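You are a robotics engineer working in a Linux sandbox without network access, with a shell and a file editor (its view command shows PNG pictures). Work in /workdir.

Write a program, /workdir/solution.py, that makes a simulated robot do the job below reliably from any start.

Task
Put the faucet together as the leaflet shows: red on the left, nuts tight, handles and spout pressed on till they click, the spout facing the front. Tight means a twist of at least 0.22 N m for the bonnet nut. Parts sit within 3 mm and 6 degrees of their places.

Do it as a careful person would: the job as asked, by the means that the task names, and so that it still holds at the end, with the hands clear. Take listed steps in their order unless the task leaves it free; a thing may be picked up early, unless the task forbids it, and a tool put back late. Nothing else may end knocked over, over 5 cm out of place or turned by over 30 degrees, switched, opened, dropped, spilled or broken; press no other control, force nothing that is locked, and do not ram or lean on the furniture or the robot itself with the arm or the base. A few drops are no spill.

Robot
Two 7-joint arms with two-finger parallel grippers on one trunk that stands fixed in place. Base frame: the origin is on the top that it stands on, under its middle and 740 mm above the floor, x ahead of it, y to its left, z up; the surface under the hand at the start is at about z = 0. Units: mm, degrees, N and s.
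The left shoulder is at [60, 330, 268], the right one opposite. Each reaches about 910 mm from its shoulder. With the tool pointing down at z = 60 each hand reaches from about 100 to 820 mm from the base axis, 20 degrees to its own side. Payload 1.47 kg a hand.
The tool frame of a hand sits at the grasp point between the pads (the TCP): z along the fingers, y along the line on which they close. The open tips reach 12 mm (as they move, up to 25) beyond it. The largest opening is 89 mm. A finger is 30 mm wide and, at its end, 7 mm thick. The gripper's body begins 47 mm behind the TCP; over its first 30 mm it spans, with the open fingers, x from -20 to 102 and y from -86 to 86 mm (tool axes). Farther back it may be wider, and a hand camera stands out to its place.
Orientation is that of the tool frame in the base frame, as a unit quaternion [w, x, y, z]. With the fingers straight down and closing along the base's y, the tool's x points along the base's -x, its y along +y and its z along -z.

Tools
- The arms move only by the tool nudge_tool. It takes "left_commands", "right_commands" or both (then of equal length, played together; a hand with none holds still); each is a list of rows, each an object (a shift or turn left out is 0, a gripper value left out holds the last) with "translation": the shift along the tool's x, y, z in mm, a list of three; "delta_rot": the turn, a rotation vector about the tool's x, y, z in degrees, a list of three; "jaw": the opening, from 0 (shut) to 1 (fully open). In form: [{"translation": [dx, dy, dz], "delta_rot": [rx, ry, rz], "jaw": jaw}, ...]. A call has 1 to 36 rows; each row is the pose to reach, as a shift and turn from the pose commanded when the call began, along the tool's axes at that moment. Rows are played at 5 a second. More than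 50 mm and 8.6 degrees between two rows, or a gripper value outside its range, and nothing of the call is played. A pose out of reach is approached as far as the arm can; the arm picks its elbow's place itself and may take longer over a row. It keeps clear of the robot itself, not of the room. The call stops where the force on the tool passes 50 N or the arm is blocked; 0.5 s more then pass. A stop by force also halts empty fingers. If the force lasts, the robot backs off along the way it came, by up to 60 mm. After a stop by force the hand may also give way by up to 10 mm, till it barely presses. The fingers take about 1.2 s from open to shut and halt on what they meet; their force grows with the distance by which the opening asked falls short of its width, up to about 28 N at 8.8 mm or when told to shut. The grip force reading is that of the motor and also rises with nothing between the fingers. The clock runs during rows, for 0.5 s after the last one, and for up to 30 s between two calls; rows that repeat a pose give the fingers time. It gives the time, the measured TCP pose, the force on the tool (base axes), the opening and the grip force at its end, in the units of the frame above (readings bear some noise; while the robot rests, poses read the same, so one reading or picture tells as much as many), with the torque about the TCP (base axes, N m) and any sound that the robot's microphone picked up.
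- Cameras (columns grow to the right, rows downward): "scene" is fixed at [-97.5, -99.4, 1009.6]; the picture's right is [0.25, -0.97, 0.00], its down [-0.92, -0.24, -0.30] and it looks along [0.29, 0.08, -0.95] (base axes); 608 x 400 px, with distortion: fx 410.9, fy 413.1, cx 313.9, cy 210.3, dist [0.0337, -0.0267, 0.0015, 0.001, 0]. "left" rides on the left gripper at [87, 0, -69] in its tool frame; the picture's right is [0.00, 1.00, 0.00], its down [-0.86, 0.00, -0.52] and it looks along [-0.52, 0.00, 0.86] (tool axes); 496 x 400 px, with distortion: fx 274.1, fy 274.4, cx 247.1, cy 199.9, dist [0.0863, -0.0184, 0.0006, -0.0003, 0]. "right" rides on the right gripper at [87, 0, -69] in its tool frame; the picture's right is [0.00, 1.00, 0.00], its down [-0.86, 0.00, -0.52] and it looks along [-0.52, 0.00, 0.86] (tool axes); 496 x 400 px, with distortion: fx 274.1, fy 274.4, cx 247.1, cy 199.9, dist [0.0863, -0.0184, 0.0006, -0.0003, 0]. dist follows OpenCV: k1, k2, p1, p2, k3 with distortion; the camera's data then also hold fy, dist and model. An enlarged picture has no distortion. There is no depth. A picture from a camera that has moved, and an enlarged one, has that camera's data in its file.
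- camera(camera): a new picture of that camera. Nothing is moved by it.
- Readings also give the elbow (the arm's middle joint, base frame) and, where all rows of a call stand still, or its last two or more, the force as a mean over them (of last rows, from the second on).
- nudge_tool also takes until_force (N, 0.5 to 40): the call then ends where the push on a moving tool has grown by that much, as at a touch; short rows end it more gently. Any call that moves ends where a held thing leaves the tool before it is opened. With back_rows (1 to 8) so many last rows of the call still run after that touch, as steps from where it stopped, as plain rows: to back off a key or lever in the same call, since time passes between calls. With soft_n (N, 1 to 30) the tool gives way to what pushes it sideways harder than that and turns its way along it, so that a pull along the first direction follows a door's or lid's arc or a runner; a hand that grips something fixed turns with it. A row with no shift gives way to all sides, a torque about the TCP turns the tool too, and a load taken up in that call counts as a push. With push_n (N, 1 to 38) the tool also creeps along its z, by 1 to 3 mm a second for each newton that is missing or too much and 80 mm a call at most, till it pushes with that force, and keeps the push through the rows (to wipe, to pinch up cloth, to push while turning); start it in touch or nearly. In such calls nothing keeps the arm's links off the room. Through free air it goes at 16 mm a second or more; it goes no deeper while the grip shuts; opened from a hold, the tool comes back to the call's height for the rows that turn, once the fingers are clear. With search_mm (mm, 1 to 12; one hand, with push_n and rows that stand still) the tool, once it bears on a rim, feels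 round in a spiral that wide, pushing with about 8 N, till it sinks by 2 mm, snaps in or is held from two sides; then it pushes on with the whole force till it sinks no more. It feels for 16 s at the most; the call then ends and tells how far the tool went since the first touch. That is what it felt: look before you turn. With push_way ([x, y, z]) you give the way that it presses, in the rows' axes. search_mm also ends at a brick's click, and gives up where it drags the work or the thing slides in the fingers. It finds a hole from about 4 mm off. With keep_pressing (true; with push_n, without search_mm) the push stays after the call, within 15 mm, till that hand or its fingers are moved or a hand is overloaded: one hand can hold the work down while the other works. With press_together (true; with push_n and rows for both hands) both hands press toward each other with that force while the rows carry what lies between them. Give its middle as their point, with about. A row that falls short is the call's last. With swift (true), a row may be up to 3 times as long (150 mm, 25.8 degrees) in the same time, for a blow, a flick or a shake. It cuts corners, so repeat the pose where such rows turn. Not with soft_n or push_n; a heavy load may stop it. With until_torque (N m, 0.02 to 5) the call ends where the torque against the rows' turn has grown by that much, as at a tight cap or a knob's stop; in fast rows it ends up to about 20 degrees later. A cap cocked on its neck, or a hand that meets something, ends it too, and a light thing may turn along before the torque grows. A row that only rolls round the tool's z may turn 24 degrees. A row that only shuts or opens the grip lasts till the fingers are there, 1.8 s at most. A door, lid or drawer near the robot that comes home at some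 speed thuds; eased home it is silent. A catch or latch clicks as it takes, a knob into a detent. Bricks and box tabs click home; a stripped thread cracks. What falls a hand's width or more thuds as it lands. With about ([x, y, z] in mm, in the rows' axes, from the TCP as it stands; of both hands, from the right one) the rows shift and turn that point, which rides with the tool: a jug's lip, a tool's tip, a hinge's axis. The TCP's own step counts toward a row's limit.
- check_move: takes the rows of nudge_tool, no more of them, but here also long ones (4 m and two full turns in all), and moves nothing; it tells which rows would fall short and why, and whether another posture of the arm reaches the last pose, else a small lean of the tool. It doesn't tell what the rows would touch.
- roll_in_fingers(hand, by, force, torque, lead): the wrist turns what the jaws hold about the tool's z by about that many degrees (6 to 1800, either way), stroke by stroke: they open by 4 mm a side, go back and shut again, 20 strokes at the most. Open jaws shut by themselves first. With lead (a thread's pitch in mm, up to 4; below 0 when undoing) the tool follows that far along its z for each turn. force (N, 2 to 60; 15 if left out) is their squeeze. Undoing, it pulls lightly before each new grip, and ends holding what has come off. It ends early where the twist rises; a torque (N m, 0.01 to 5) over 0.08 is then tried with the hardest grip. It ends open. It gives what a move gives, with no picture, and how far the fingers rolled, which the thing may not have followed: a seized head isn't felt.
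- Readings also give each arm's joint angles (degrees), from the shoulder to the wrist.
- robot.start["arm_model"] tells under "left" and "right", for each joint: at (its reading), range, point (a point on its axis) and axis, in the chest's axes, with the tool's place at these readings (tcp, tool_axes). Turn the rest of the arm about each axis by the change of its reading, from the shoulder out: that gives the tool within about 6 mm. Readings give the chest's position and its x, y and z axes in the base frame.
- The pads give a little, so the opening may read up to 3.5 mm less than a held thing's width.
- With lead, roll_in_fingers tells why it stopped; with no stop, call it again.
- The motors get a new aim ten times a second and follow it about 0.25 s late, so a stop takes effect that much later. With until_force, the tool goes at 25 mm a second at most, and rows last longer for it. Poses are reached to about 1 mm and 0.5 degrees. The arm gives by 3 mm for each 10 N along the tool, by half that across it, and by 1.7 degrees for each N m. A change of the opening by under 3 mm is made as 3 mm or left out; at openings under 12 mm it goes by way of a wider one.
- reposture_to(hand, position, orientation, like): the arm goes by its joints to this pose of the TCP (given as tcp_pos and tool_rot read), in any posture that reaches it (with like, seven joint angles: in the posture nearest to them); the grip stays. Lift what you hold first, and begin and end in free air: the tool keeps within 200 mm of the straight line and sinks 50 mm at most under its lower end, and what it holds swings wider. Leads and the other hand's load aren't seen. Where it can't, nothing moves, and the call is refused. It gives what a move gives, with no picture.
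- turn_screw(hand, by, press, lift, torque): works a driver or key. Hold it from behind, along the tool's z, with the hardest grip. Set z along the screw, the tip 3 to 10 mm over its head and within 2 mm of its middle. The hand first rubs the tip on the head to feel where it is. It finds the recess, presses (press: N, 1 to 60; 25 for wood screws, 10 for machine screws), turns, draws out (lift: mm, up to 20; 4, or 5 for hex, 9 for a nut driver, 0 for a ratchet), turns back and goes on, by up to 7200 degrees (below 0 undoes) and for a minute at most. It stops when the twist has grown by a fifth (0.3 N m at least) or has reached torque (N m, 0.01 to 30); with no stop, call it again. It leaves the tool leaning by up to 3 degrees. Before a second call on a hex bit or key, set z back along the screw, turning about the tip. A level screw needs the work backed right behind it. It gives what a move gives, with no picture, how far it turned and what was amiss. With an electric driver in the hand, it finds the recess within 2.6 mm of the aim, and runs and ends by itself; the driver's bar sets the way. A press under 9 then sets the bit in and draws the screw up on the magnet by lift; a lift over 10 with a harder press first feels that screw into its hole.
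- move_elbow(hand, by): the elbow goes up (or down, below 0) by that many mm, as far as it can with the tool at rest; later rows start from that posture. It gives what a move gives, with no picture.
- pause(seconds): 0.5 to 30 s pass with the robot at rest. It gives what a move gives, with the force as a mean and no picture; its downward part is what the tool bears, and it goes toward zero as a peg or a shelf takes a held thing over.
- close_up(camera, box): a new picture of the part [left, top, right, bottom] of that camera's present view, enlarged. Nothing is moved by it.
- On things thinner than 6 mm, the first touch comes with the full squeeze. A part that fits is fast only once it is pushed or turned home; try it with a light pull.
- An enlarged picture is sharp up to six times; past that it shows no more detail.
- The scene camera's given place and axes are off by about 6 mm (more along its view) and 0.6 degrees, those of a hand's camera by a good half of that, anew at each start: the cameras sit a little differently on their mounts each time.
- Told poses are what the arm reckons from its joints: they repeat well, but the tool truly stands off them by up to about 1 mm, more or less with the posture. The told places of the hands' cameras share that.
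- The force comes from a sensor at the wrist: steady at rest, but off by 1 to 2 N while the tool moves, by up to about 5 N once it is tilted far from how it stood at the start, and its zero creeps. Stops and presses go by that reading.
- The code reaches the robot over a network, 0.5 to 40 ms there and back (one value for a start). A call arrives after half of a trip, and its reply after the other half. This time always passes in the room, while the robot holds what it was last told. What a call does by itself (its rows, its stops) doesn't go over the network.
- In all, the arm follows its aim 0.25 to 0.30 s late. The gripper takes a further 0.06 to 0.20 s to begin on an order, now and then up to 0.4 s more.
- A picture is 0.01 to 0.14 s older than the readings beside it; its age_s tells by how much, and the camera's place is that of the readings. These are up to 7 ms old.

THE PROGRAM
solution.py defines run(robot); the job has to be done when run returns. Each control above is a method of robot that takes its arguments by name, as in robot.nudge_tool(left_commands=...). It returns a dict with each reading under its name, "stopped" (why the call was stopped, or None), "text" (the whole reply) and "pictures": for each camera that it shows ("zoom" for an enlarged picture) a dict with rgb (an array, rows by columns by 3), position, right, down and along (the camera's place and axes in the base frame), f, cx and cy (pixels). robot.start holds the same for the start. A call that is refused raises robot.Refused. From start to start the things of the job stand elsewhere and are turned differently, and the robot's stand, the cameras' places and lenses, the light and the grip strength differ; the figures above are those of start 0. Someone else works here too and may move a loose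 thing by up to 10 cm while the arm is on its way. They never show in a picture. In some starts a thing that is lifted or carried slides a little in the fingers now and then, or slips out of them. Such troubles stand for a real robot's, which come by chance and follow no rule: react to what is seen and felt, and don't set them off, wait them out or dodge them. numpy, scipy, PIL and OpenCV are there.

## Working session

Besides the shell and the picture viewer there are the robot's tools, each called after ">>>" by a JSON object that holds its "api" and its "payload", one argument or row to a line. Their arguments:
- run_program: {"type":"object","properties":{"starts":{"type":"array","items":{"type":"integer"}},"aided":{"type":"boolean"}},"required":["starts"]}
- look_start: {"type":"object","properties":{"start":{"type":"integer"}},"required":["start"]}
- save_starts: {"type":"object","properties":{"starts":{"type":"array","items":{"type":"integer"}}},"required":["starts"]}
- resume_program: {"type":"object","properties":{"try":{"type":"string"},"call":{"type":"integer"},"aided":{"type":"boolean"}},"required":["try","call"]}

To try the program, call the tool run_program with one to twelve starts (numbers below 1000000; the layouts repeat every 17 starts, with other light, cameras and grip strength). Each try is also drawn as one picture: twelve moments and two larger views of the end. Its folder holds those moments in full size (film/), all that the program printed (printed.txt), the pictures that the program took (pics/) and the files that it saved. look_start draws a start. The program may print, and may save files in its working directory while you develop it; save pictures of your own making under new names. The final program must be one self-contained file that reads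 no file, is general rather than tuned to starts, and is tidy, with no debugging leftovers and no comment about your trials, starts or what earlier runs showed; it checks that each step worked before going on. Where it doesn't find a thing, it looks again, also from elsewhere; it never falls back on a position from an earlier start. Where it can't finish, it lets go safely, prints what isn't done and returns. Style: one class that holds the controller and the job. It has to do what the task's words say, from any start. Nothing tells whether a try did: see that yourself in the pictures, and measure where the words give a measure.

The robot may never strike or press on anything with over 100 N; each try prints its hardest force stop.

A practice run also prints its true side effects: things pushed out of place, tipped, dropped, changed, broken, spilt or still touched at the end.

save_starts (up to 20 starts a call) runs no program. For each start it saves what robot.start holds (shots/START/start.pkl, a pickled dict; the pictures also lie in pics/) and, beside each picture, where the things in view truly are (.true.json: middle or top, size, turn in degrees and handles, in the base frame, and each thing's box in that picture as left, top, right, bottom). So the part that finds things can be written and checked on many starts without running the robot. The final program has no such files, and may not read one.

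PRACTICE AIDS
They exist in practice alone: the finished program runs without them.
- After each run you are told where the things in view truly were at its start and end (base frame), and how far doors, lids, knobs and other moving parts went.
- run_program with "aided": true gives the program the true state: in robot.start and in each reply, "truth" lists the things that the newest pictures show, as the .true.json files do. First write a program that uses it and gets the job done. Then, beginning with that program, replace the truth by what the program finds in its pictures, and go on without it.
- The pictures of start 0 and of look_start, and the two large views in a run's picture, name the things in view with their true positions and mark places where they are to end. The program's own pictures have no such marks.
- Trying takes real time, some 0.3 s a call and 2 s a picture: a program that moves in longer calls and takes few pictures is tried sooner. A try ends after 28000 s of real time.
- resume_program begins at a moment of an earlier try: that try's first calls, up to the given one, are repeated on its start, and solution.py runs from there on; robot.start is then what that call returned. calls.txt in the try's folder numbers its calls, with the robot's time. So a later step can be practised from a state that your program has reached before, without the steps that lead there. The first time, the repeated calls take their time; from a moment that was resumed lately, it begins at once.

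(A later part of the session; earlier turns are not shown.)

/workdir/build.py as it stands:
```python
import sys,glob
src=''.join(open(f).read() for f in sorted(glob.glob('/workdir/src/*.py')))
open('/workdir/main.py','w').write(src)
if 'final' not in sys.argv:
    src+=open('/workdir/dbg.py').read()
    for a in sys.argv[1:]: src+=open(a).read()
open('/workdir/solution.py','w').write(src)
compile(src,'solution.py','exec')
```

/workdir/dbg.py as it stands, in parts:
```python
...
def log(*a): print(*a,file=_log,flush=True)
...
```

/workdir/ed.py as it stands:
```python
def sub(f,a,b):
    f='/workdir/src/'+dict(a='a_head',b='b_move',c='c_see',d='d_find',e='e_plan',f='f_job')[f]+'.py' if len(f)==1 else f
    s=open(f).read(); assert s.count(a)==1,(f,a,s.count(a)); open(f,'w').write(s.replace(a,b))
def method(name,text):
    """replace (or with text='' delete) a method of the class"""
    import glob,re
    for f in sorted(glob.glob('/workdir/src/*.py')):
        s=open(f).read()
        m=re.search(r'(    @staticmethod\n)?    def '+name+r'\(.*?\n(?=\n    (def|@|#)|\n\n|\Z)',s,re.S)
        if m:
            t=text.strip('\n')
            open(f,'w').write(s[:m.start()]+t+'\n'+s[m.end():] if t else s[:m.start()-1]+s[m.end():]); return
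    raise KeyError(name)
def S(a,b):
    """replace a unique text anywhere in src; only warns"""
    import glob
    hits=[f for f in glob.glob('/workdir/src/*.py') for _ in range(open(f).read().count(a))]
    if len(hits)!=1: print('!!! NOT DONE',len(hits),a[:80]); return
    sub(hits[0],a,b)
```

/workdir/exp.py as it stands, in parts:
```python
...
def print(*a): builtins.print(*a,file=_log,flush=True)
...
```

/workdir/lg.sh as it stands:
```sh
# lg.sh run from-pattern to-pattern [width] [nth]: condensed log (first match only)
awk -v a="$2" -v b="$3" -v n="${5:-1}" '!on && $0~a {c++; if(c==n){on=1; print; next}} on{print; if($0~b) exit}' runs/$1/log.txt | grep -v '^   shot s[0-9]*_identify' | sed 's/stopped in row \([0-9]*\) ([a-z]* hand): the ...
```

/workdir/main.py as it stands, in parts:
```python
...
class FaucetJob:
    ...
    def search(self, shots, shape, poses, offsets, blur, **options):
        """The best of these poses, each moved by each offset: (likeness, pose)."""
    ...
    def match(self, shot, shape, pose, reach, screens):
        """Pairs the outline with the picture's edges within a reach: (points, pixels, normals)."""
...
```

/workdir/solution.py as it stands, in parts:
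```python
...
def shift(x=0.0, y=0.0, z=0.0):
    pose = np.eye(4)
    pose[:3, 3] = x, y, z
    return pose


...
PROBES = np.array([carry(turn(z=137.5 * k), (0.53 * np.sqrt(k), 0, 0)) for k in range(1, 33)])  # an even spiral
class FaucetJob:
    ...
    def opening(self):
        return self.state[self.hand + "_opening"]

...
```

```bash
cd /workdir; python3 - <<'E'
import glob,re,collections,numpy as np
F=collections.defaultdict(list); L=collections.defaultdict(list); other=[]
for f in sorted(glob.glob('runs/03[045]_*/log.txt')+glob.glob('runs/02[67]_*/log.txt')+glob.glob('runs/040*/log.txt')):
    lines=open(f).read().split('\n'); name=None
    for i,l in enumerate(lines):
        m=re.match(r' measure (?:hot |cold )?([a-z ]+) ',l)
        if m: name=m[1]
        if 'snap' in l:
            p=re.search(r' F\[(.*?)\]',lines[i-1]); o=float(re.search(r' o([\d.]+)',l)[1])
            if p and o<1: F[name].append(eval(p[1])[2])
            else: other.append((f,l[:150]))
        m=re.match(r'   shot s\d+_(look_again|find_in_block|measure)_(?:hot_|cold_)?(\w+)',l)
        if m:
            q=re.match(r' (locate|lean_in_hole) [a-z ]+ ([\d.]+) ',lines[i+1])
            if q: L[m[1]+' '+m[2]+' '+q[1]].append(float(q[2]))
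for k,v in F.items(): print(k,len(v),np.sort(v)[:5],np.sort(v)[-5:])
print(other)
for k,v in sorted(L.items()): print(k,len(v),np.sort(v)[:14],np.median(v))
E
```

```text
handle 85 [15.1 15.4 15.5 15.7 16. ] [28.1 28.3 28.8 28.9 30.5]
spout 42 [13.8 15.3 20.1 20.8 21. ] [33.7 35.4 35.7 36.3 38.1]
[]
find_in_block lift_rod lean_in_hole 50 [0.53 0.55 0.62 0.75 0.77 0.79 0.79 0.79 0.8  0.8  0.8  0.82 0.82 0.82] 0.87
find_in_block spout lean_in_hole 120 [0.   0.   0.   0.   0.   0.01 0.01 0.01 0.02 0.02 0.02 0.03 0.03 0.03] 0.13
look_again bonnet_nut locate 103 [0.   0.   0.   0.   0.   0.   0.69 0.7  0.71 0.71 0.74 0.75 0.75 0.76] 0.83
look_again cartridge locate 133 [0.48 0.63 0.64 0.64 0.65 0.65 0.65 0.65 0.65 0.65 0.66 0.66 0.66 0.66] 0.79
look_again handle locate 103 [0.04 0.44 0.52 0.55 0.63 0.64 0.64 0.65 0.65 0.65 0.66 0.66 0.66 0.67] 0.75
look_again lift_rod lean_in_hole 42 [0.78 0.82 0.82 0.83 0.84 0.85 0.85 0.85 0.86 0.86 0.86 0.86 0.86 0.86] 0.87
look_again spout lean_in_hole 44 [0.46 0.64 0.64 0.65 0.66 0.66 0.67 0.68 0.68 0.69 0.69 0.69 0.69 0.69] 0.72
look_again spout locate 20 [0.33 0.4  0.43 0.45 0.45 0.49 0.51 0.52 0.54 0.55 0.56 0.56 0.57 0.58] 0.555
look_again spout_collar locate 53 [0.77 0.8  0.88 0.88 0.88 0.88 0.88 0.89 0.89 0.89 0.89 0.89 0.9  0.9 ] 0.91
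look_again trim_bell locate 123 [0.   0.   0.13 0.49 0.55 0.57 0.64 0.65 0.69 0.69 0.72 0.75 0.76 0.85] 0.9
measure bonnet_nut locate 94 [0.67 0.68 0.69 0.69 0.7  0.7  0.7  0.71 0.71 0.71 0.71 0.71 0.72 0.72] 0.74
measure cartridge locate 94 [0.72 0.72 0.74 0.74 0.75 0.75 0.75 0.76 0.76 0.77 0.77 0.77 0.78 0.78] 0.81
measure handle locate 170 [0.7  0.7  0.7  0.71 0.71 0.71 0.71 0.72 0.72 0.72 0.72 0.72 0.72 0.72] 0.76
measure lift_rod lean_in_hole 42 [0.74 0.77 0.77 0.79 0.79 0.8  0.81 0.81 0.81 0.82 0.82 0.82 0.82 0.83] 0.84
measure spout lean_in_hole 84 [0.56 0.58 0.58 0.58 0.58 0.59 0.59 0.6  0.6  0.6  0.6  0.6  0.6  0.61] 0.64
measure spout_collar locate 44 [0.54 0.54 0.55 0.56 0.56 0.57 0.57 0.57 0.58 0.59 0.59 0.59 0.6  0.6 ] 0.62
measure trim_bell locate 90 [0.75 0.78 0.78 0.78 0.79 0.79 0.79 0.8  0.8  0.8  0.8  0.8  0.8  0.8 ] 0.825
```

```bash
cd /workdir && python3 build.py && python3 -m py_compile solution.py && rm -rf src_041 && cp -r src src_041
```

```text
(no output)
```

>>> {"api": "run_program", "payload": {
  "starts": [112,114,116,117,118,119,123,124,126,128,130,132]
}}

```text
start 112: the program ran to its end; ended at 1212 s after 718 calls; force stops 0; side effects: none; picture: runs/041_start112/film.png
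truly, at the start (base frame, mm): hot cartridge middle [282.0, 128.0, 28.0], turned 58.0 degrees; trim bell middle [192.0, -184.0, 18.0], turned -50.0 degrees; cold cartridge middle [187.0, 96.0, 28.0], turned -158.0 degrees; trim bell middle [186.0, -27.0, 18.0], turned 98.0 degrees; spout collar middle [322.0, -324.0, 12.0], turned -34.0 degrees; lift rod middle [284.0, 376.0, 66.0], turned -106.0 degrees; bonnet nut middle [315.0, -97.0, 7.0], turned -97.0 degrees; hot handle middle [539.0, -216.0, 16.0], turned -74.0 degrees; bonnet nut middle [325.0, -188.0, 7.0], turned -57.0 degrees; cold handle middle [477.0, -65.0, 16.0], turned -87.0 degrees; faucet spout middle [276.0, 266.0, 84.0], turned -106.0 degrees; drilled block middle [292.0, 303.0, 14.0], turned -106.0 degrees; leaflet middle [638.0, 79.0, 133.0], turned -95.0 degrees
truly, at the end (base frame, mm): hot cartridge middle [370.0, 101.0, 73.0], turned 58.0 degrees; trim bell middle [370.0, 101.0, 62.0], turned -80.0 degrees; trim bell middle [369.0, -2.0, 62.0], turned 113.0 degrees; spout collar middle [364.0, 50.0, 56.0], turned 38.0 degrees; lift rod middle [391.0, 50.0, 104.0], turned -121.0 degrees; bonnet nut middle [370.0, -1.0, 68.0], turned -67.0 degrees; hot handle middle [370.0, 101.0, 101.0], turned 0.0 degrees; bonnet nut middle [370.0, 101.0, 68.0], turned -26.0 degrees; cold handle middle [370.0, -1.0, 101.0], turned -180.0 degrees; faucet spout middle [324.0, 51.0, 125.0], turned -91.0 degrees
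The faucet is put together.

start 114: the program ran to its end; ended at 1166 s after 637 calls; force stops 0; side effects: none; picture: runs/041_start114/film.png
truly, at the start (base frame, mm): hot cartridge middle [279.0, 154.0, 28.0], turned 163.0 degrees; cold cartridge middle [252.0, 203.0, 28.0], turned -27.0 degrees; trim bell middle [456.0, -138.0, 18.0], turned -160.0 degrees; lift rod middle [421.0, 383.0, 66.0], turned -86.0 degrees; bonnet nut middle [333.0, -192.0, 7.0], turned 67.0 degrees; hot handle middle [349.0, -303.0, 16.0], turned -69.0 degrees; bonnet nut middle [256.0, -247.0, 7.0], turned -106.0 degrees; cold handle middle [404.0, -215.0, 16.0], turned 83.0 degrees; faucet spout middle [451.0, 277.0, 84.0], turned -86.0 degrees; drilled block middle [453.0, 317.0, 14.0], turned -86.0 degrees; leaflet middle [637.0, 110.0, 133.0], turned -89.0 degrees
truly, at the end (base frame, mm): hot cartridge middle [370.0, 101.0, 73.0], turned 163.0 degrees; trim bell middle [370.0, -2.0, 62.0], turned -139.0 degrees; trim bell middle [370.0, 101.0, 62.0], turned -175.0 degrees; spout collar middle [362.0, 49.0, 56.0], turned -93.0 degrees; lift rod middle [393.0, 50.0, 104.0], turned -106.0 degrees; hot handle middle [370.0, 101.0, 101.0], turned 0.0 degrees; cold handle middle [370.0, -1.0, 101.0], turned -180.0 degrees; faucet spout middle [324.0, 50.0, 125.0], turned -90.0 degrees
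The faucet is put together.

start 116: the program ran to its end; ended at 1205 s after 678 calls; force stops 0; side effects: none; picture: runs/041_start116/film.png
truly, at the start (base frame, mm): hot cartridge middle [220.0, 38.0, 28.0], turned -2.0 degrees; trim bell middle [395.0, -123.0, 18.0], turned 59.0 degrees; cold cartridge middle [111.0, 32.0, 28.0], turned -29.0 degrees; trim bell middle [446.0, -400.0, 18.0], turned 164.0 degrees; spout collar middle [484.0, -187.0, 12.0], turned 7.0 degrees; lift rod middle [264.0, 364.0, 66.0], turned -76.0 degrees; bonnet nut middle [247.0, -178.0, 7.0], turned -99.0 degrees; hot handle middle [320.0, -325.0, 16.0], turned -98.0 degrees; bonnet nut middle [163.0, -228.0, 7.0], turned -106.0 degrees; cold handle middle [394.0, -216.0, 16.0], turned -4.0 degrees; faucet spout middle [312.0, 265.0, 84.0], turned -76.0 degrees; leaflet middle [605.0, 105.0, 133.0], turned -85.0 degrees; drilled block middle [307.0, 305.0, 14.0], turned -76.0 degrees
truly, at the end (base frame, mm): trim bell middle [320.0, 50.0, 62.0], turned 59.0 degrees; trim bell middle [320.0, -52.0, 62.0], turned -121.0 degrees; spout collar middle [314.0, 0.0, 56.0], turned 66.0 degrees; lift rod middle [343.0, 0.0, 104.0], turned -105.0 degrees; bonnet nut middle [320.0, -51.0, 68.0], turned -85.0 degrees; hot handle middle [320.0, 51.0, 101.0], turned -1.0 degrees; cold handle middle [320.0, -51.0, 101.0], turned 90.0 degrees; faucet spout middle [274.0, 0.0, 125.0], turned -90.0 degrees
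hot bonnet nut: a move ended early: out of reach
The faucet is put together.

start 117: the program ran to its end; ended at 1292 s after 835 calls; force stops 0; side effects: none; picture: runs/041_start117/film.png
truly, at the start (base frame, mm): hot cartridge middle [220.0, -8.0, 28.0], turned -166.0 degrees; trim bell middle [284.0, -446.0, 18.0], turned -116.0 degrees; cold cartridge middle [229.0, 51.0, 28.0], turned -136.0 degrees; spout collar middle [222.0, -84.0, 12.0], turned -22.0 degrees; lift rod middle [372.0, 260.0, 66.0], turned -83.0 degrees; bonnet nut middle [162.0, -244.0, 7.0], turned -105.0 degrees; hot handle middle [417.0, -336.0, 16.0], turned -75.0 degrees; bonnet nut middle [273.0, -265.0, 7.0], turned -122.0 degrees; cold handle middle [452.0, -174.0, 16.0], turned -82.0 degrees; faucet spout middle [407.0, 156.0, 84.0], turned -83.0 degrees; leaflet middle [614.0, -14.0, 133.0], turned -93.0 degrees; drilled block middle [407.0, 197.0, 14.0], turned -83.0 degrees
truly, at the end (base frame, mm): trim bell middle [321.0, -101.0, 62.0], turned -26.0 degrees; trim bell middle [320.0, 1.0, 62.0], turned -13.0 degrees; spout collar middle [314.0, -50.0, 56.0], turned -55.0 degrees; lift rod middle [341.0, -50.0, 104.0], turned -89.0 degrees; hot handle middle [320.0, 1.0, 101.0], turned 0.0 degrees; bonnet nut middle [320.0, 1.0, 68.0], turned -103.0 degrees; cold handle middle [320.0, -101.0, 101.0], turned 180.0 degrees; faucet spout middle [274.0, -50.0, 125.0], turned -90.0 degrees
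The faucet is put together.

start 118: the program ran to its end; ended at 1147 s after 675 calls; force stops 0; side effects: none; picture: runs/041_start118/film.png
truly, at the start (base frame, mm): hot cartridge middle [269.0, -43.0, 28.0], turned 26.0 degrees; trim bell middle [124.0, -129.0, 18.0], turned -56.0 degrees; cold cartridge middle [181.0, 193.0, 28.0], turned 115.0 degrees; trim bell middle [185.0, -32.0, 18.0], turned -50.0 degrees; spout collar middle [400.0, -353.0, 12.0], turned -146.0 degrees; lift rod middle [333.0, 404.0, 66.0], turned -78.0 degrees; bonnet nut middle [398.0, -117.0, 7.0], turned -59.0 degrees; hot handle middle [436.0, -241.0, 16.0], turned 167.0 degrees; bonnet nut middle [278.0, -183.0, 7.0], turned -122.0 degrees; cold handle middle [484.0, -41.0, 16.0], turned -50.0 degrees; faucet spout middle [377.0, 304.0, 84.0], turned -78.0 degrees; drilled block middle [374.0, 344.0, 14.0], turned -78.0 degrees; leaflet middle [659.0, -26.0, 133.0], turned -90.0 degrees
truly, at the end (base frame, mm): hot cartridge middle [370.0, 101.0, 73.0], turned 26.0 degrees; trim bell middle [369.0, 100.0, 62.0], turned -36.0 degrees; spout collar middle [364.0, 50.0, 56.0], turned -68.0 degrees; lift rod middle [393.0, 50.0, 104.0], turned -104.0 degrees; bonnet nut middle [370.0, 101.0, 68.0], turned -69.0 degrees; hot handle middle [370.0, 101.0, 101.0], turned -90.0 degrees; cold handle middle [370.0, -1.0, 101.0], turned 0.0 degrees; faucet spout middle [324.0, 49.0, 125.0], turned -89.0 degrees
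The faucet is put together.

start 119: the program ran to its end; ended at 1338 s after 793 calls; force stops 0; side effects: none; picture: runs/041_start119/film.png
truly, at the start (base frame, mm): hot cartridge middle [284.0, -5.0, 28.0], turned 160.0 degrees; trim bell middle [217.0, 51.0, 18.0], turned -128.0 degrees; cold cartridge middle [161.0, 274.0, 28.0], turned 174.0 degrees; trim bell middle [240.0, -87.0, 18.0], turned -48.0 degrees; spout collar middle [430.0, -221.0, 12.0], turned -44.0 degrees; lift rod middle [327.0, 302.0, 66.0], turned -72.0 degrees; bonnet nut middle [257.0, -159.0, 7.0], turned -119.0 degrees; hot handle middle [369.0, -370.0, 16.0], turned -88.0 degrees; bonnet nut middle [137.0, -233.0, 7.0], turned -98.0 degrees; cold handle middle [344.0, -281.0, 16.0], turned -123.0 degrees; faucet spout middle [382.0, 207.0, 84.0], turned -72.0 degrees; drilled block middle [375.0, 246.0, 14.0], turned -72.0 degrees; leaflet middle [602.0, -75.0, 133.0], turned -87.0 degrees
truly, at the end (base frame, mm): hot cartridge middle [370.0, 1.0, 73.0], turned 145.0 degrees; trim bell middle [371.0, 0.0, 62.0], turned -48.0 degrees; spout collar middle [363.0, -50.0, 56.0], turned 17.0 degrees; lift rod middle [391.0, -51.0, 104.0], turned -74.0 degrees; bonnet nut middle [370.0, 1.0, 68.0], turned -111.0 degrees; hot handle middle [370.0, 1.0, 101.0], turned -1.0 degrees; cold handle middle [370.0, -101.0, 101.0], turned -90.0 degrees; faucet spout middle [324.0, -50.0, 125.0], turned -91.0 degrees
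The faucet is put together.

start 123: the program ran to its end; ended at 1113 s after 621 calls; force stops 0; side effects: none; picture: runs/041_start123/film.png
truly, at the start (base frame, mm): hot cartridge middle [417.0, 52.0, 28.0], turned -73.0 degrees; trim bell middle [180.0, 9.0, 18.0], turned -58.0 degrees; cold cartridge middle [256.0, -39.0, 28.0], turned 172.0 degrees; trim bell middle [448.0, -14.0, 18.0], turned 110.0 degrees; spout collar middle [118.0, -133.0, 12.0], turned 102.0 degrees; lift rod middle [380.0, 382.0, 66.0], turned -122.0 degrees; bonnet nut middle [265.0, -195.0, 7.0], turned -68.0 degrees; hot handle middle [435.0, -302.0, 16.0], turned 90.0 degrees; bonnet nut middle [317.0, -275.0, 7.0], turned -77.0 degrees; cold handle middle [343.0, -199.0, 16.0], turned -59.0 degrees; faucet spout middle [342.0, 279.0, 84.0], turned -122.0 degrees; leaflet middle [611.0, 75.0, 133.0], turned -87.0 degrees; drilled block middle [368.0, 310.0, 14.0], turned -122.0 degrees
truly, at the end (base frame, mm): hot cartridge middle [320.0, 51.0, 73.0], turned -58.0 degrees; trim bell middle [320.0, -51.0, 62.0], turned -43.0 degrees; trim bell middle [320.0, 51.0, 62.0], turned 95.0 degrees; spout collar middle [313.0, 0.0, 56.0], turned 102.0 degrees; lift rod middle [343.0, 0.0, 104.0], turned -150.0 degrees; hot handle middle [320.0, 51.0, 101.0], turned 180.0 degrees; cold handle middle [320.0, -51.0, 101.0], turned 0.0 degrees; faucet spout middle [274.0, 0.0, 125.0], turned -90.0 degrees
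The faucet is put together.

start 124: the program ran to its end; ended at 1240 s after 693 calls; force stops 0; side effects: none; picture: runs/041_start124/film.png
truly, at the start (base frame, mm): hot cartridge middle [224.0, 58.0, 28.0], turned 104.0 degrees; trim bell middle [425.0, -8.0, 18.0], turned -170.0 degrees; cold cartridge middle [419.0, 278.0, 28.0], turned 7.0 degrees; trim bell middle [26.0, -190.0, 18.0], turned 107.0 degrees; spout collar middle [509.0, -361.0, 12.0], turned -164.0 degrees; lift rod middle [194.0, 376.0, 66.0], turned -66.0 degrees; bonnet nut middle [342.0, -234.0, 7.0], turned -89.0 degrees; hot handle middle [384.0, -332.0, 16.0], turned -150.0 degrees; bonnet nut middle [122.0, -188.0, 7.0], turned 133.0 degrees; cold handle middle [478.0, -203.0, 16.0], turned -90.0 degrees; faucet spout middle [258.0, 287.0, 84.0], turned -66.0 degrees; leaflet middle [592.0, 89.0, 133.0], turned -86.0 degrees; drilled block middle [247.0, 326.0, 14.0], turned -66.0 degrees
truly, at the end (base frame, mm): trim bell middle [320.0, 50.0, 62.0], turned 175.0 degrees; cold cartridge middle [320.0, -51.0, 73.0], turned -38.0 degrees; trim bell middle [319.0, -50.0, 62.0], turned -73.0 degrees; spout collar middle [313.0, 0.0, 56.0], turned -91.0 degrees; lift rod middle [341.0, -2.0, 104.0], turned -90.0 degrees; bonnet nut middle [320.0, 51.0, 68.0], turned -81.0 degrees; hot handle middle [320.0, 51.0, 101.0], turned -90.0 degrees; cold handle middle [320.0, -51.0, 101.0], turned 0.0 degrees; faucet spout middle [274.0, 0.0, 125.0], turned -89.0 degrees
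hot bonnet nut: it is no longer where it was
The faucet is put together.

start 126: the program ran to its end; ended at 1466 s after 854 calls; force stops 0; side effects: none; picture: runs/041_start126/film.png
truly, at the start (base frame, mm): hot cartridge middle [465.0, -241.0, 28.0], turned -5.0 degrees; trim bell middle [361.0, -614.0, 18.0], turned 125.0 degrees; cold cartridge middle [209.0, -79.0, 28.0], turned -103.0 degrees; trim bell middle [286.0, -708.0, 18.0], turned -22.0 degrees; spout collar middle [230.0, -305.0, 12.0], turned 83.0 degrees; lift rod middle [358.0, 137.0, 66.0], turned -105.0 degrees; bonnet nut middle [191.0, -405.0, 7.0], turned -78.0 degrees; hot handle middle [490.0, -541.0, 16.0], turned 14.0 degrees; bonnet nut middle [251.0, -460.0, 7.0], turned -103.0 degrees; cold handle middle [478.0, -352.0, 16.0], turned -80.0 degrees; faucet spout middle [396.0, -120.0, 13.0], turned -175.0 degrees; drilled block middle [367.0, 64.0, 14.0], turned -105.0 degrees
truly, at the end (base frame, mm): hot cartridge middle [370.0, -199.0, 73.0], turned 10.0 degrees; trim bell middle [370.0, -199.0, 62.0], turned -131.0 degrees; trim bell middle [370.0, -302.0, 62.0], turned 99.0 degrees; spout collar middle [363.0, -250.0, 56.0], turned 146.0 degrees; lift rod middle [391.0, -249.0, 104.0], turned -150.0 degrees; hot handle middle [370.0, -199.0, 101.0], turned 0.0 degrees; cold handle middle [370.0, -301.0, 101.0], turned -90.0 degrees; faucet spout middle [324.0, -250.0, 125.0], turned -91.0 degrees; peg board middle [350.0, 885.0, 10.0], turned -90.0 degrees
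spout: it doesn't go onto its seat
The faucet is put together.

start 128: the program ran to its end; ended at 1880 s after 1117 calls; force stops 0; side effects: none; picture: runs/041_start128/film.png
truly, at the start (base frame, mm): hot cartridge middle [442.0, -30.0, 12.0], turned -36.0 degrees; trim bell middle [260.0, -515.0, 18.0], turned -112.0 degrees; cold cartridge middle [286.0, -157.0, 28.0], turned -171.0 degrees; spout collar middle [557.0, -331.0, 12.0], turned 22.0 degrees; lift rod middle [335.0, 228.0, 66.0], turned -62.0 degrees; bonnet nut middle [222.0, -317.0, 7.0], turned -48.0 degrees; hot handle middle [436.0, -501.0, 16.0], turned -157.0 degrees; bonnet nut middle [295.0, -382.0, 7.0], turned -17.0 degrees; cold handle middle [405.0, -348.0, 16.0], turned -81.0 degrees; faucet spout middle [415.0, -29.0, 20.0], turned 47.0 degrees; leaflet middle [633.0, -46.0, 133.0], turned -90.0 degrees; drilled block middle [391.0, 182.0, 14.0], turned -62.0 degrees
truly, at the end (base frame, mm): hot cartridge middle [370.0, -99.0, 73.0], turned 108.0 degrees; trim bell middle [370.0, -201.0, 62.0], turned -8.0 degrees; cold cartridge middle [370.0, -201.0, 73.0], turned -141.0 degrees; trim bell middle [370.0, -100.0, 62.0], turned 77.0 degrees; spout collar middle [363.0, -150.0, 56.0], turned 93.0 degrees; lift rod middle [393.0, -150.0, 104.0], turned -49.0 degrees; hot handle middle [370.0, -99.0, 101.0], turned -90.0 degrees; cold handle middle [370.0, -201.0, 101.0], turned -90.0 degrees; faucet spout middle [324.0, -151.0, 125.0], turned -89.0 degrees
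hot cartridge: a move ended early: stopped in row 7 (right hand): the held thing left the tool; the commanded pose is now the measured one
hot cartridge: it is not in the fingers
hot cartridge: it is not in the fingers
spout: a move ended early: stopped in row 7 (left hand): the held thing left the tool; the commanded pose is now the measured one
The faucet is put together.

start 130: the program ran to its end; ended at 1748 s after 963 calls; force stops 0; side effects: none; picture: runs/041_start130/film.png
truly, at the start (base frame, mm): hot cartridge middle [473.0, 349.0, 28.0], turned -152.0 degrees; trim bell middle [581.0, -219.0, 18.0], turned -176.0 degrees; cold cartridge middle [274.0, 97.0, 28.0], turned 44.0 degrees; trim bell middle [347.0, -323.0, 18.0], turned -4.0 degrees; spout collar middle [181.0, -304.0, 12.0], turned 5.0 degrees; lift rod middle [323.0, 413.0, 66.0], turned -90.0 degrees; bonnet nut middle [259.0, -120.0, 7.0], turned -92.0 degrees; hot handle middle [448.0, -251.0, 16.0], turned -93.0 degrees; bonnet nut middle [235.0, -226.0, 7.0], turned -128.0 degrees; cold handle middle [396.0, -147.0, 16.0], turned -81.0 degrees; faucet spout middle [407.0, 148.0, 41.0], turned -163.0 degrees; leaflet middle [614.0, 62.0, 133.0], turned -83.0 degrees; drilled block middle [355.0, 341.0, 14.0], turned -90.0 degrees
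truly, at the end (base frame, mm): hot cartridge middle [370.0, 101.0, 73.0], turned 169.0 degrees; trim bell middle [371.0, -2.0, 62.0], turned -56.0 degrees; cold cartridge middle [370.0, -1.0, 73.0], turned -30.0 degrees; trim bell middle [371.0, 100.0, 62.0], turned 55.0 degrees; spout collar middle [363.0, 49.0, 56.0], turned 89.0 degrees; lift rod middle [391.0, 52.0, 104.0], turned -120.0 degrees; bonnet nut middle [370.0, -1.0, 68.0], turned -79.0 degrees; hot handle middle [370.0, 101.0, 101.0], turned 0.0 degrees; cold handle middle [370.0, -1.0, 101.0], turned 0.0 degrees; faucet spout middle [324.0, 50.0, 125.0], turned -90.0 degrees
hot cartridge: it stood where neither hand could take it
cold cartridge: a move ended early: stopped in row 7 (left hand): the held thing left the tool; the commanded pose is now the measured one
The faucet is put together.

start 132: the program ran to its end; ended at 1859 s after 1105 calls; force stops 0; side effects: none; picture: runs/041_start132/film.png
truly, at the start (base frame, mm): hot cartridge middle [184.0, 246.0, 28.0], turned 72.0 degrees; trim bell middle [86.0, -198.0, 18.0], turned -160.0 degrees; cold cartridge middle [69.0, 218.0, 28.0], turned -155.0 degrees; trim bell middle [141.0, 49.0, 18.0], turned -43.0 degrees; spout collar middle [180.0, 151.0, 12.0], turned 137.0 degrees; lift rod middle [260.0, 482.0, 66.0], turned -74.0 degrees; bonnet nut middle [292.0, -67.0, 7.0], turned -94.0 degrees; hot handle middle [383.0, -236.0, 16.0], turned -74.0 degrees; bonnet nut middle [272.0, -137.0, 7.0], turned -150.0 degrees; cold handle middle [363.0, -145.0, 16.0], turned -47.0 degrees; faucet spout middle [373.0, 373.0, 28.0], turned -13.0 degrees; leaflet middle [595.0, 170.0, 133.0], turned -93.0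 degrees; drilled block middle [305.0, 424.0, 14.0], turned -74.0 degrees
truly, at the end (base frame, mm): trim bell middle [319.0, 49.0, 62.0], turned 125.0 degrees; trim bell middle [320.0, 151.0, 62.0], turned -133.0 degrees; spout collar middle [313.0, 100.0, 56.0], turned 138.0 degrees; lift rod middle [342.0, 99.0, 104.0], turned -122.0 degrees; hot handle middle [320.0, 151.0, 101.0], turned -1.0 degrees; cold handle middle [320.0, 49.0, 101.0], turned 0.0 degrees; faucet spout middle [274.0, 100.0, 125.0], turned -90.0 degrees
spout collar: it doesn't go onto its seat
The faucet is put together.
```

```bash
cd /workdir; grep -B5 -A3 -m1 "!.*out of reach" runs/041_start116/log.txt | cut -c1-330; echo ======; grep -B12 -m1 "!.*not in the fingers" runs/041_start128/log.txt | grep -v shot | sed 's/ j\[[^]]*\]//' | cut -c1-170; echo =====; sh lg.sh 041_start132 "look_at_grip spout collar" "!install" 130 | grep -v "shot\|sink short\|nudge2 " | sed 's/{.until_force.: 2.5}//; s/ o34.*//; s/#[0-9]* [0-9.]* //' | cut -c1-80 | head -34;  sh lg.sh 041_start132 "look_at_grip spout collar" "install" 130 2| grep -v "shot\|nudge2 " | sed 's/{.until_force.: 2.5}//; s/ o34.*//; s/#[0-9]* [0-9.]* //' | cut -c1-80 | head -20
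```

```text
   #247 330.4 r repos0  [174.1,-754.6,339.8][0.0,-0.1,135.1] F[0.1,0.0,-0.1] o88.9 g0.1 j[-72,-8,-3,107,0,81,-30]  ['head pan,tilt: [-2.6,63.5]']
   check left left hand would fall short: row 21, 22 (row 21: the arm would meet the other arm; short by 19.0 mm and 0.0 degrees; another posture of the arm reaches the last pose)
 choose hot bonnet nut left take [166.2,-226.6,31.5][0.0,-26.0,-165.0] 3.5 o56 leave [321.4,48.6,97.5][0.0,-26.0,135.1] 4.2 o56 drop 0 (38.1s)
   #253 339.3 l nudge36  [307.6,-165.3,229.4][-1.2,-23.1,-161.7] F[0.1,-0.5,-0.2] o88.9 g0.0 j[28,25,33,90,9,76,75]  ['head pan,tilt: [-2.6,63.5]']
   #254 340.7 l nudge10  [172.3,-224.0,217.1][-0.1,-25.8,-164.8] F[0.0,0.0,-0.4] o88.9 g0.1 j[38,24,38,96,12,66,83]  ['left hand out of reach,approached as far as the arm can: row 4 (row 4: the arm would meet the other arm; short by 7.0 mm and 0.0 degrees)','head pan,tilt: [-2.6,63.5]']
 !take: a move ended early: out of reach
 !install: a move ended early: out of reach
   check left left hand would fall short: row 1, 2, 3, 4 (row 1: the arm would meet the other arm; short by 5.0 mm and 0.0 degrees; no clear posture reaches the last pose from here)
   check left left hand would fall short: row 2, 3, 4, 5 (row 2: the arm would meet the other arm; short by 8.0 mm and 0.0 degrees; another posture of the arm reaches the last pose)
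======
   #279 446.4 r nudge28  [174.3,-754.9,339.4][0.0,-0.0,135.0] F[0.7,0.1,0.1] o88.8 g0.1  
   #280 448.3 r repos0  [174.7,-754.8,339.3][0.3,-0.0,135.0] F[0.7,0.1,0.2] o88.8 g0.0  
 choose hot cartridge left take [449.7,-10.3,27.6][0.0,2.8,109.7] 0.2 o40.1 leave [466.7,28.4,27.4][0.0,3.0,-144.0] 1.3 o40.1 drop 0 (31.9s)
   #285 455.4 l nudge31  [450.2,-10.5,72.9][0.2,2.8,109.6] F[0.1,-0.2,0.3] o88.8 g0.2  
   #286 456.3 l move_0 {'by': 150} [450.5,-10.2,73.2][0.1,2.9,109.8] F[0.1,0.0,0.3] o88.8 g0.0  ['left hand out of reach,approached as far as the arm can: row 1']
 locate hot cartridge 0.70 [457.1,-29.5,8.9][-52.7,78.1,56.4] from [456.4,-29.0,8.9][-52.7,78.1,56.4] (0.1s)
   #289 458.1 l nudge1  [450.4,-10.2,73.1][0.1,2.9,109.8] F[0.1,-0.1,0.2] o40.5 g0.0  
   #290 459.0 l nudge2  [451.5,-10.6,73.2][0.1,2.9,109.8] F[0.0,0.0,0.2] o40.5 g0.1  
   #291 461.6 l nudge10 {'until_force': 6} [451.5,-10.8,28.3][0.1,2.9,109.8] F[-0.2,0.0,0.1] o40.5 g0.0  
   #292 462.9 l nudge1  [451.4,-10.8,29.2][0.2,2.8,109.8] F[-0.1,0.1,0.2] o23.2 g28.1  
 !take: it is not in the fingers
=====
 look_at_grip spout collar [-0.4,0.6,-38.5][0.0,0.0,105.0]
   r nudge6  [179.8,150.1,68.3][-0.2,-0.0,-105.1] F[-0.7,0.0,-0.9]
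 take ok
   r nudge10  [312.3,98.7,157.0][-0.1,0.1,-105.2] F[-0.6,0.2,-0.8]
   r move_0 {'by': 150} [312.2,98.7,156.9][-0.1,0.1,-105.2] F[-0.6,0.2,-0.7]
 look_in_hand spout collar [0.3,0.3,-39.1][-0.3,0.1,105.0]
 look_at_goal 0.15 0.75
   r nudge6  [312.5,99.6,110.5][0.2,0.1,-104.7] F[-0.7,-0.1,-0.6]
   r nudge27  [313.1,99.5,106.6][0.1,0.2,-104.7] F[-0.5,0.2,0.1]
   r nudge25  [313.1,99.8,106.6][0.0,0.6,-105.2] F[-0.6,0.0,-0.1]
   r nudge25  [313.5,99.1,106.5][0.2,0.3,-104.7] F[-0.6,0.0,0.0]
 look_in_hand spout collar [0.6,0.3,-39.4][-0.7,0.2,105.0]
   r nudge25  [313.7,100.8,106.4][0.0,0.6,-104.7] F[-0.4,0.1,-0.3]
   r nudge24  [312.2,99.9,106.5][0.0,0.6,-104.7] F[-0.6,0.2,-0.5]
   r nudge24  [314.3,99.3,106.4][-0.1,0.6,-105.2] F[-0.5,0.1,0.0]
 look_in_hand spout collar [0.5,0.3,-39.1][-0.9,0.3,105.0]
   r nudge24  [313.2,101.2,106.4][-0.3,0.9,-105.1] F[-0.7,0.0,-0.2]
   r nudge24  [311.8,98.2,106.4][0.0,1.1,-105.0] F[-0.3,0.0,0.1]
   r nudge24  [314.5,99.7,106.6][-0.1,1.1,-105.0] F[-0.5,0.0,0.2]
 look_in_hand spout collar [0.6,0.7,-39.5][-1.0,0.1,105.0]
   r nudge25  [311.3,100.1,106.6][0.0,1.1,-105.0] F[-0.5,0.3,-0.2]
   r nudge24  [313.6,98.0,106.3][-0.1,1.1,-105.0] F[-0.4,0.1,-0.1]
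   r nudge23  [312.9,100.9,106.5][-0.1,1.1,-105.0] F[-0.6,0.3,0.1]
 look_in_hand spout collar [0.9,0.6,-39.3][-1.5,0.3,105.0]
   r nudge23  [311.5,98.9,106.4][0.0,1.1,-105.0] F[-0.3,0.2,-0.3]
   r nudge24  [314.8,99.2,106.6][-0.3,1.7,-105.0] F[-0.5,0.1,0.0]
   r nudge24  [311.7,100.9,106.4][-0.2,1.6,-105.0] F[-0.5,0.3,0.0]
 look_in_hand spout collar [1.0,0.4,-39.2][-1.7,0.4,105.0]
   r nudge24  [312.3,97.3,106.3][-0.2,1.6,-105.0] F[-0.5,-0.2,0.1]
   r nudge24  [314.6,101.0,106.5][0.2,1.7,-105.0] F[-0.4,0.0,-0.3]
   r nudge25  [310.9,99.6,106.2][0.2,1.7,-105.0] F[-0.6,0.1,-0.3]
 look_in_hand spout collar [1.0,0.4,-39.2][-1.7,0.4,105.0]
   r nudge24  [314.4,98.5,106.5][-0.2,1.6,-105.0] F[-0.3,0.6,0.0]
   r nudge24  [312.7,102.1,106.3][-0.2,1.6,-105.0] F[-0.6,0.0,0.1]
 look_at_grip spout collar [0.3,0.5,-38.6][0.0,0.0,105.0]
   r nudge6  [500.9,-299.5,68.5][0.1,0.1,-177.0] F[-0.3,0.0,-0.7]
 take ok
   r nudge24  [312.3,100.0,156.5][-0.2,0.1,-105.0] F[-0.6,0.0,-0.9]
   r move_0 {'by': 150} [312.5,99.9,156.5][-0.2,0.1,-105.0] F[-0.4,0.0,-0.9]
 look_in_hand spout collar [1.3,0.4,-39.2][-0.3,0.2,105.0]
 look_at_goal 0.00 0.15
   r nudge6  [312.1,100.2,110.6][0.2,0.3,-105.1] F[-0.7,0.1,-1.0]
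   r nudge27  [312.6,100.7,94.9][0.1,0.2,-105.0] F[-0.4,-0.4,-0.6]
 sink short -1.3 off [0.05 0.33]
   r nudge1  [312.6,100.8,94.9][0.1,0.2,-105.0] F[-0.4,0.1,-0.3] o56.4 g0.2  
   r nudge9  [313.0,100.4,145.0][0.1,0.2,-105.1] F[-0.4,0.1,-0.7] o56.4 g0.1  
 leave ok
   r nudge14  [299.8,148.1,266.2][-9.5,-8.4,-31.1] F[-0.6,0.2,-0.5] o88.4 g0.0  
   r repos0  [299.2,148.3,266.7][-9.5,-8.3,-31.3] F[-0.5,0.3,-0.5] o88.4 g0.0  
   r nudge25  [354.2,80.7,267.7][-5.0,-9.6,179.2] F[-0.5,-0.2,-0.3] o88.4 g0.0  
 locate spout collar 0.69 [313.3,99.3,43.5][0.0,0.0,0.1] from [313.2,99.1,43.0][
 measure spout collar [0.6,0.2,-0.5][0.0,0.0,-0.0]
 install ok
```

```bash
cd /workdir && grep -lE "crack|thud" runs/04[01]_*/log.txt runs/03[04]_*/log.txt | wc -l; grep -ohE "heard[^'\]]*" runs/04[01]_*/log.txt runs/03[04]_*/log.txt | sort | uniq -c; python3 - <<'E'
from ed import *
S("shift(*probe / 2) @ goal, list(PROBES)","shift(*probe / 2) @ goal, [*PROBES, *PROBES / 2]")
S("self.opening() < self.held.width + 4","self.opening() < self.held.width + 6")
E
python3 build.py final && python3 -m py_compile solution.py && awk 'length>120' solution.py | wc -l; rm -rf src_042; cp -r src src_042; cp solution.py final_042.py; md5sum solution.py
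```

```text
5
    110 heard:
0
9a68a09f965a6e365ea4b05e9847437a  solution.py
```

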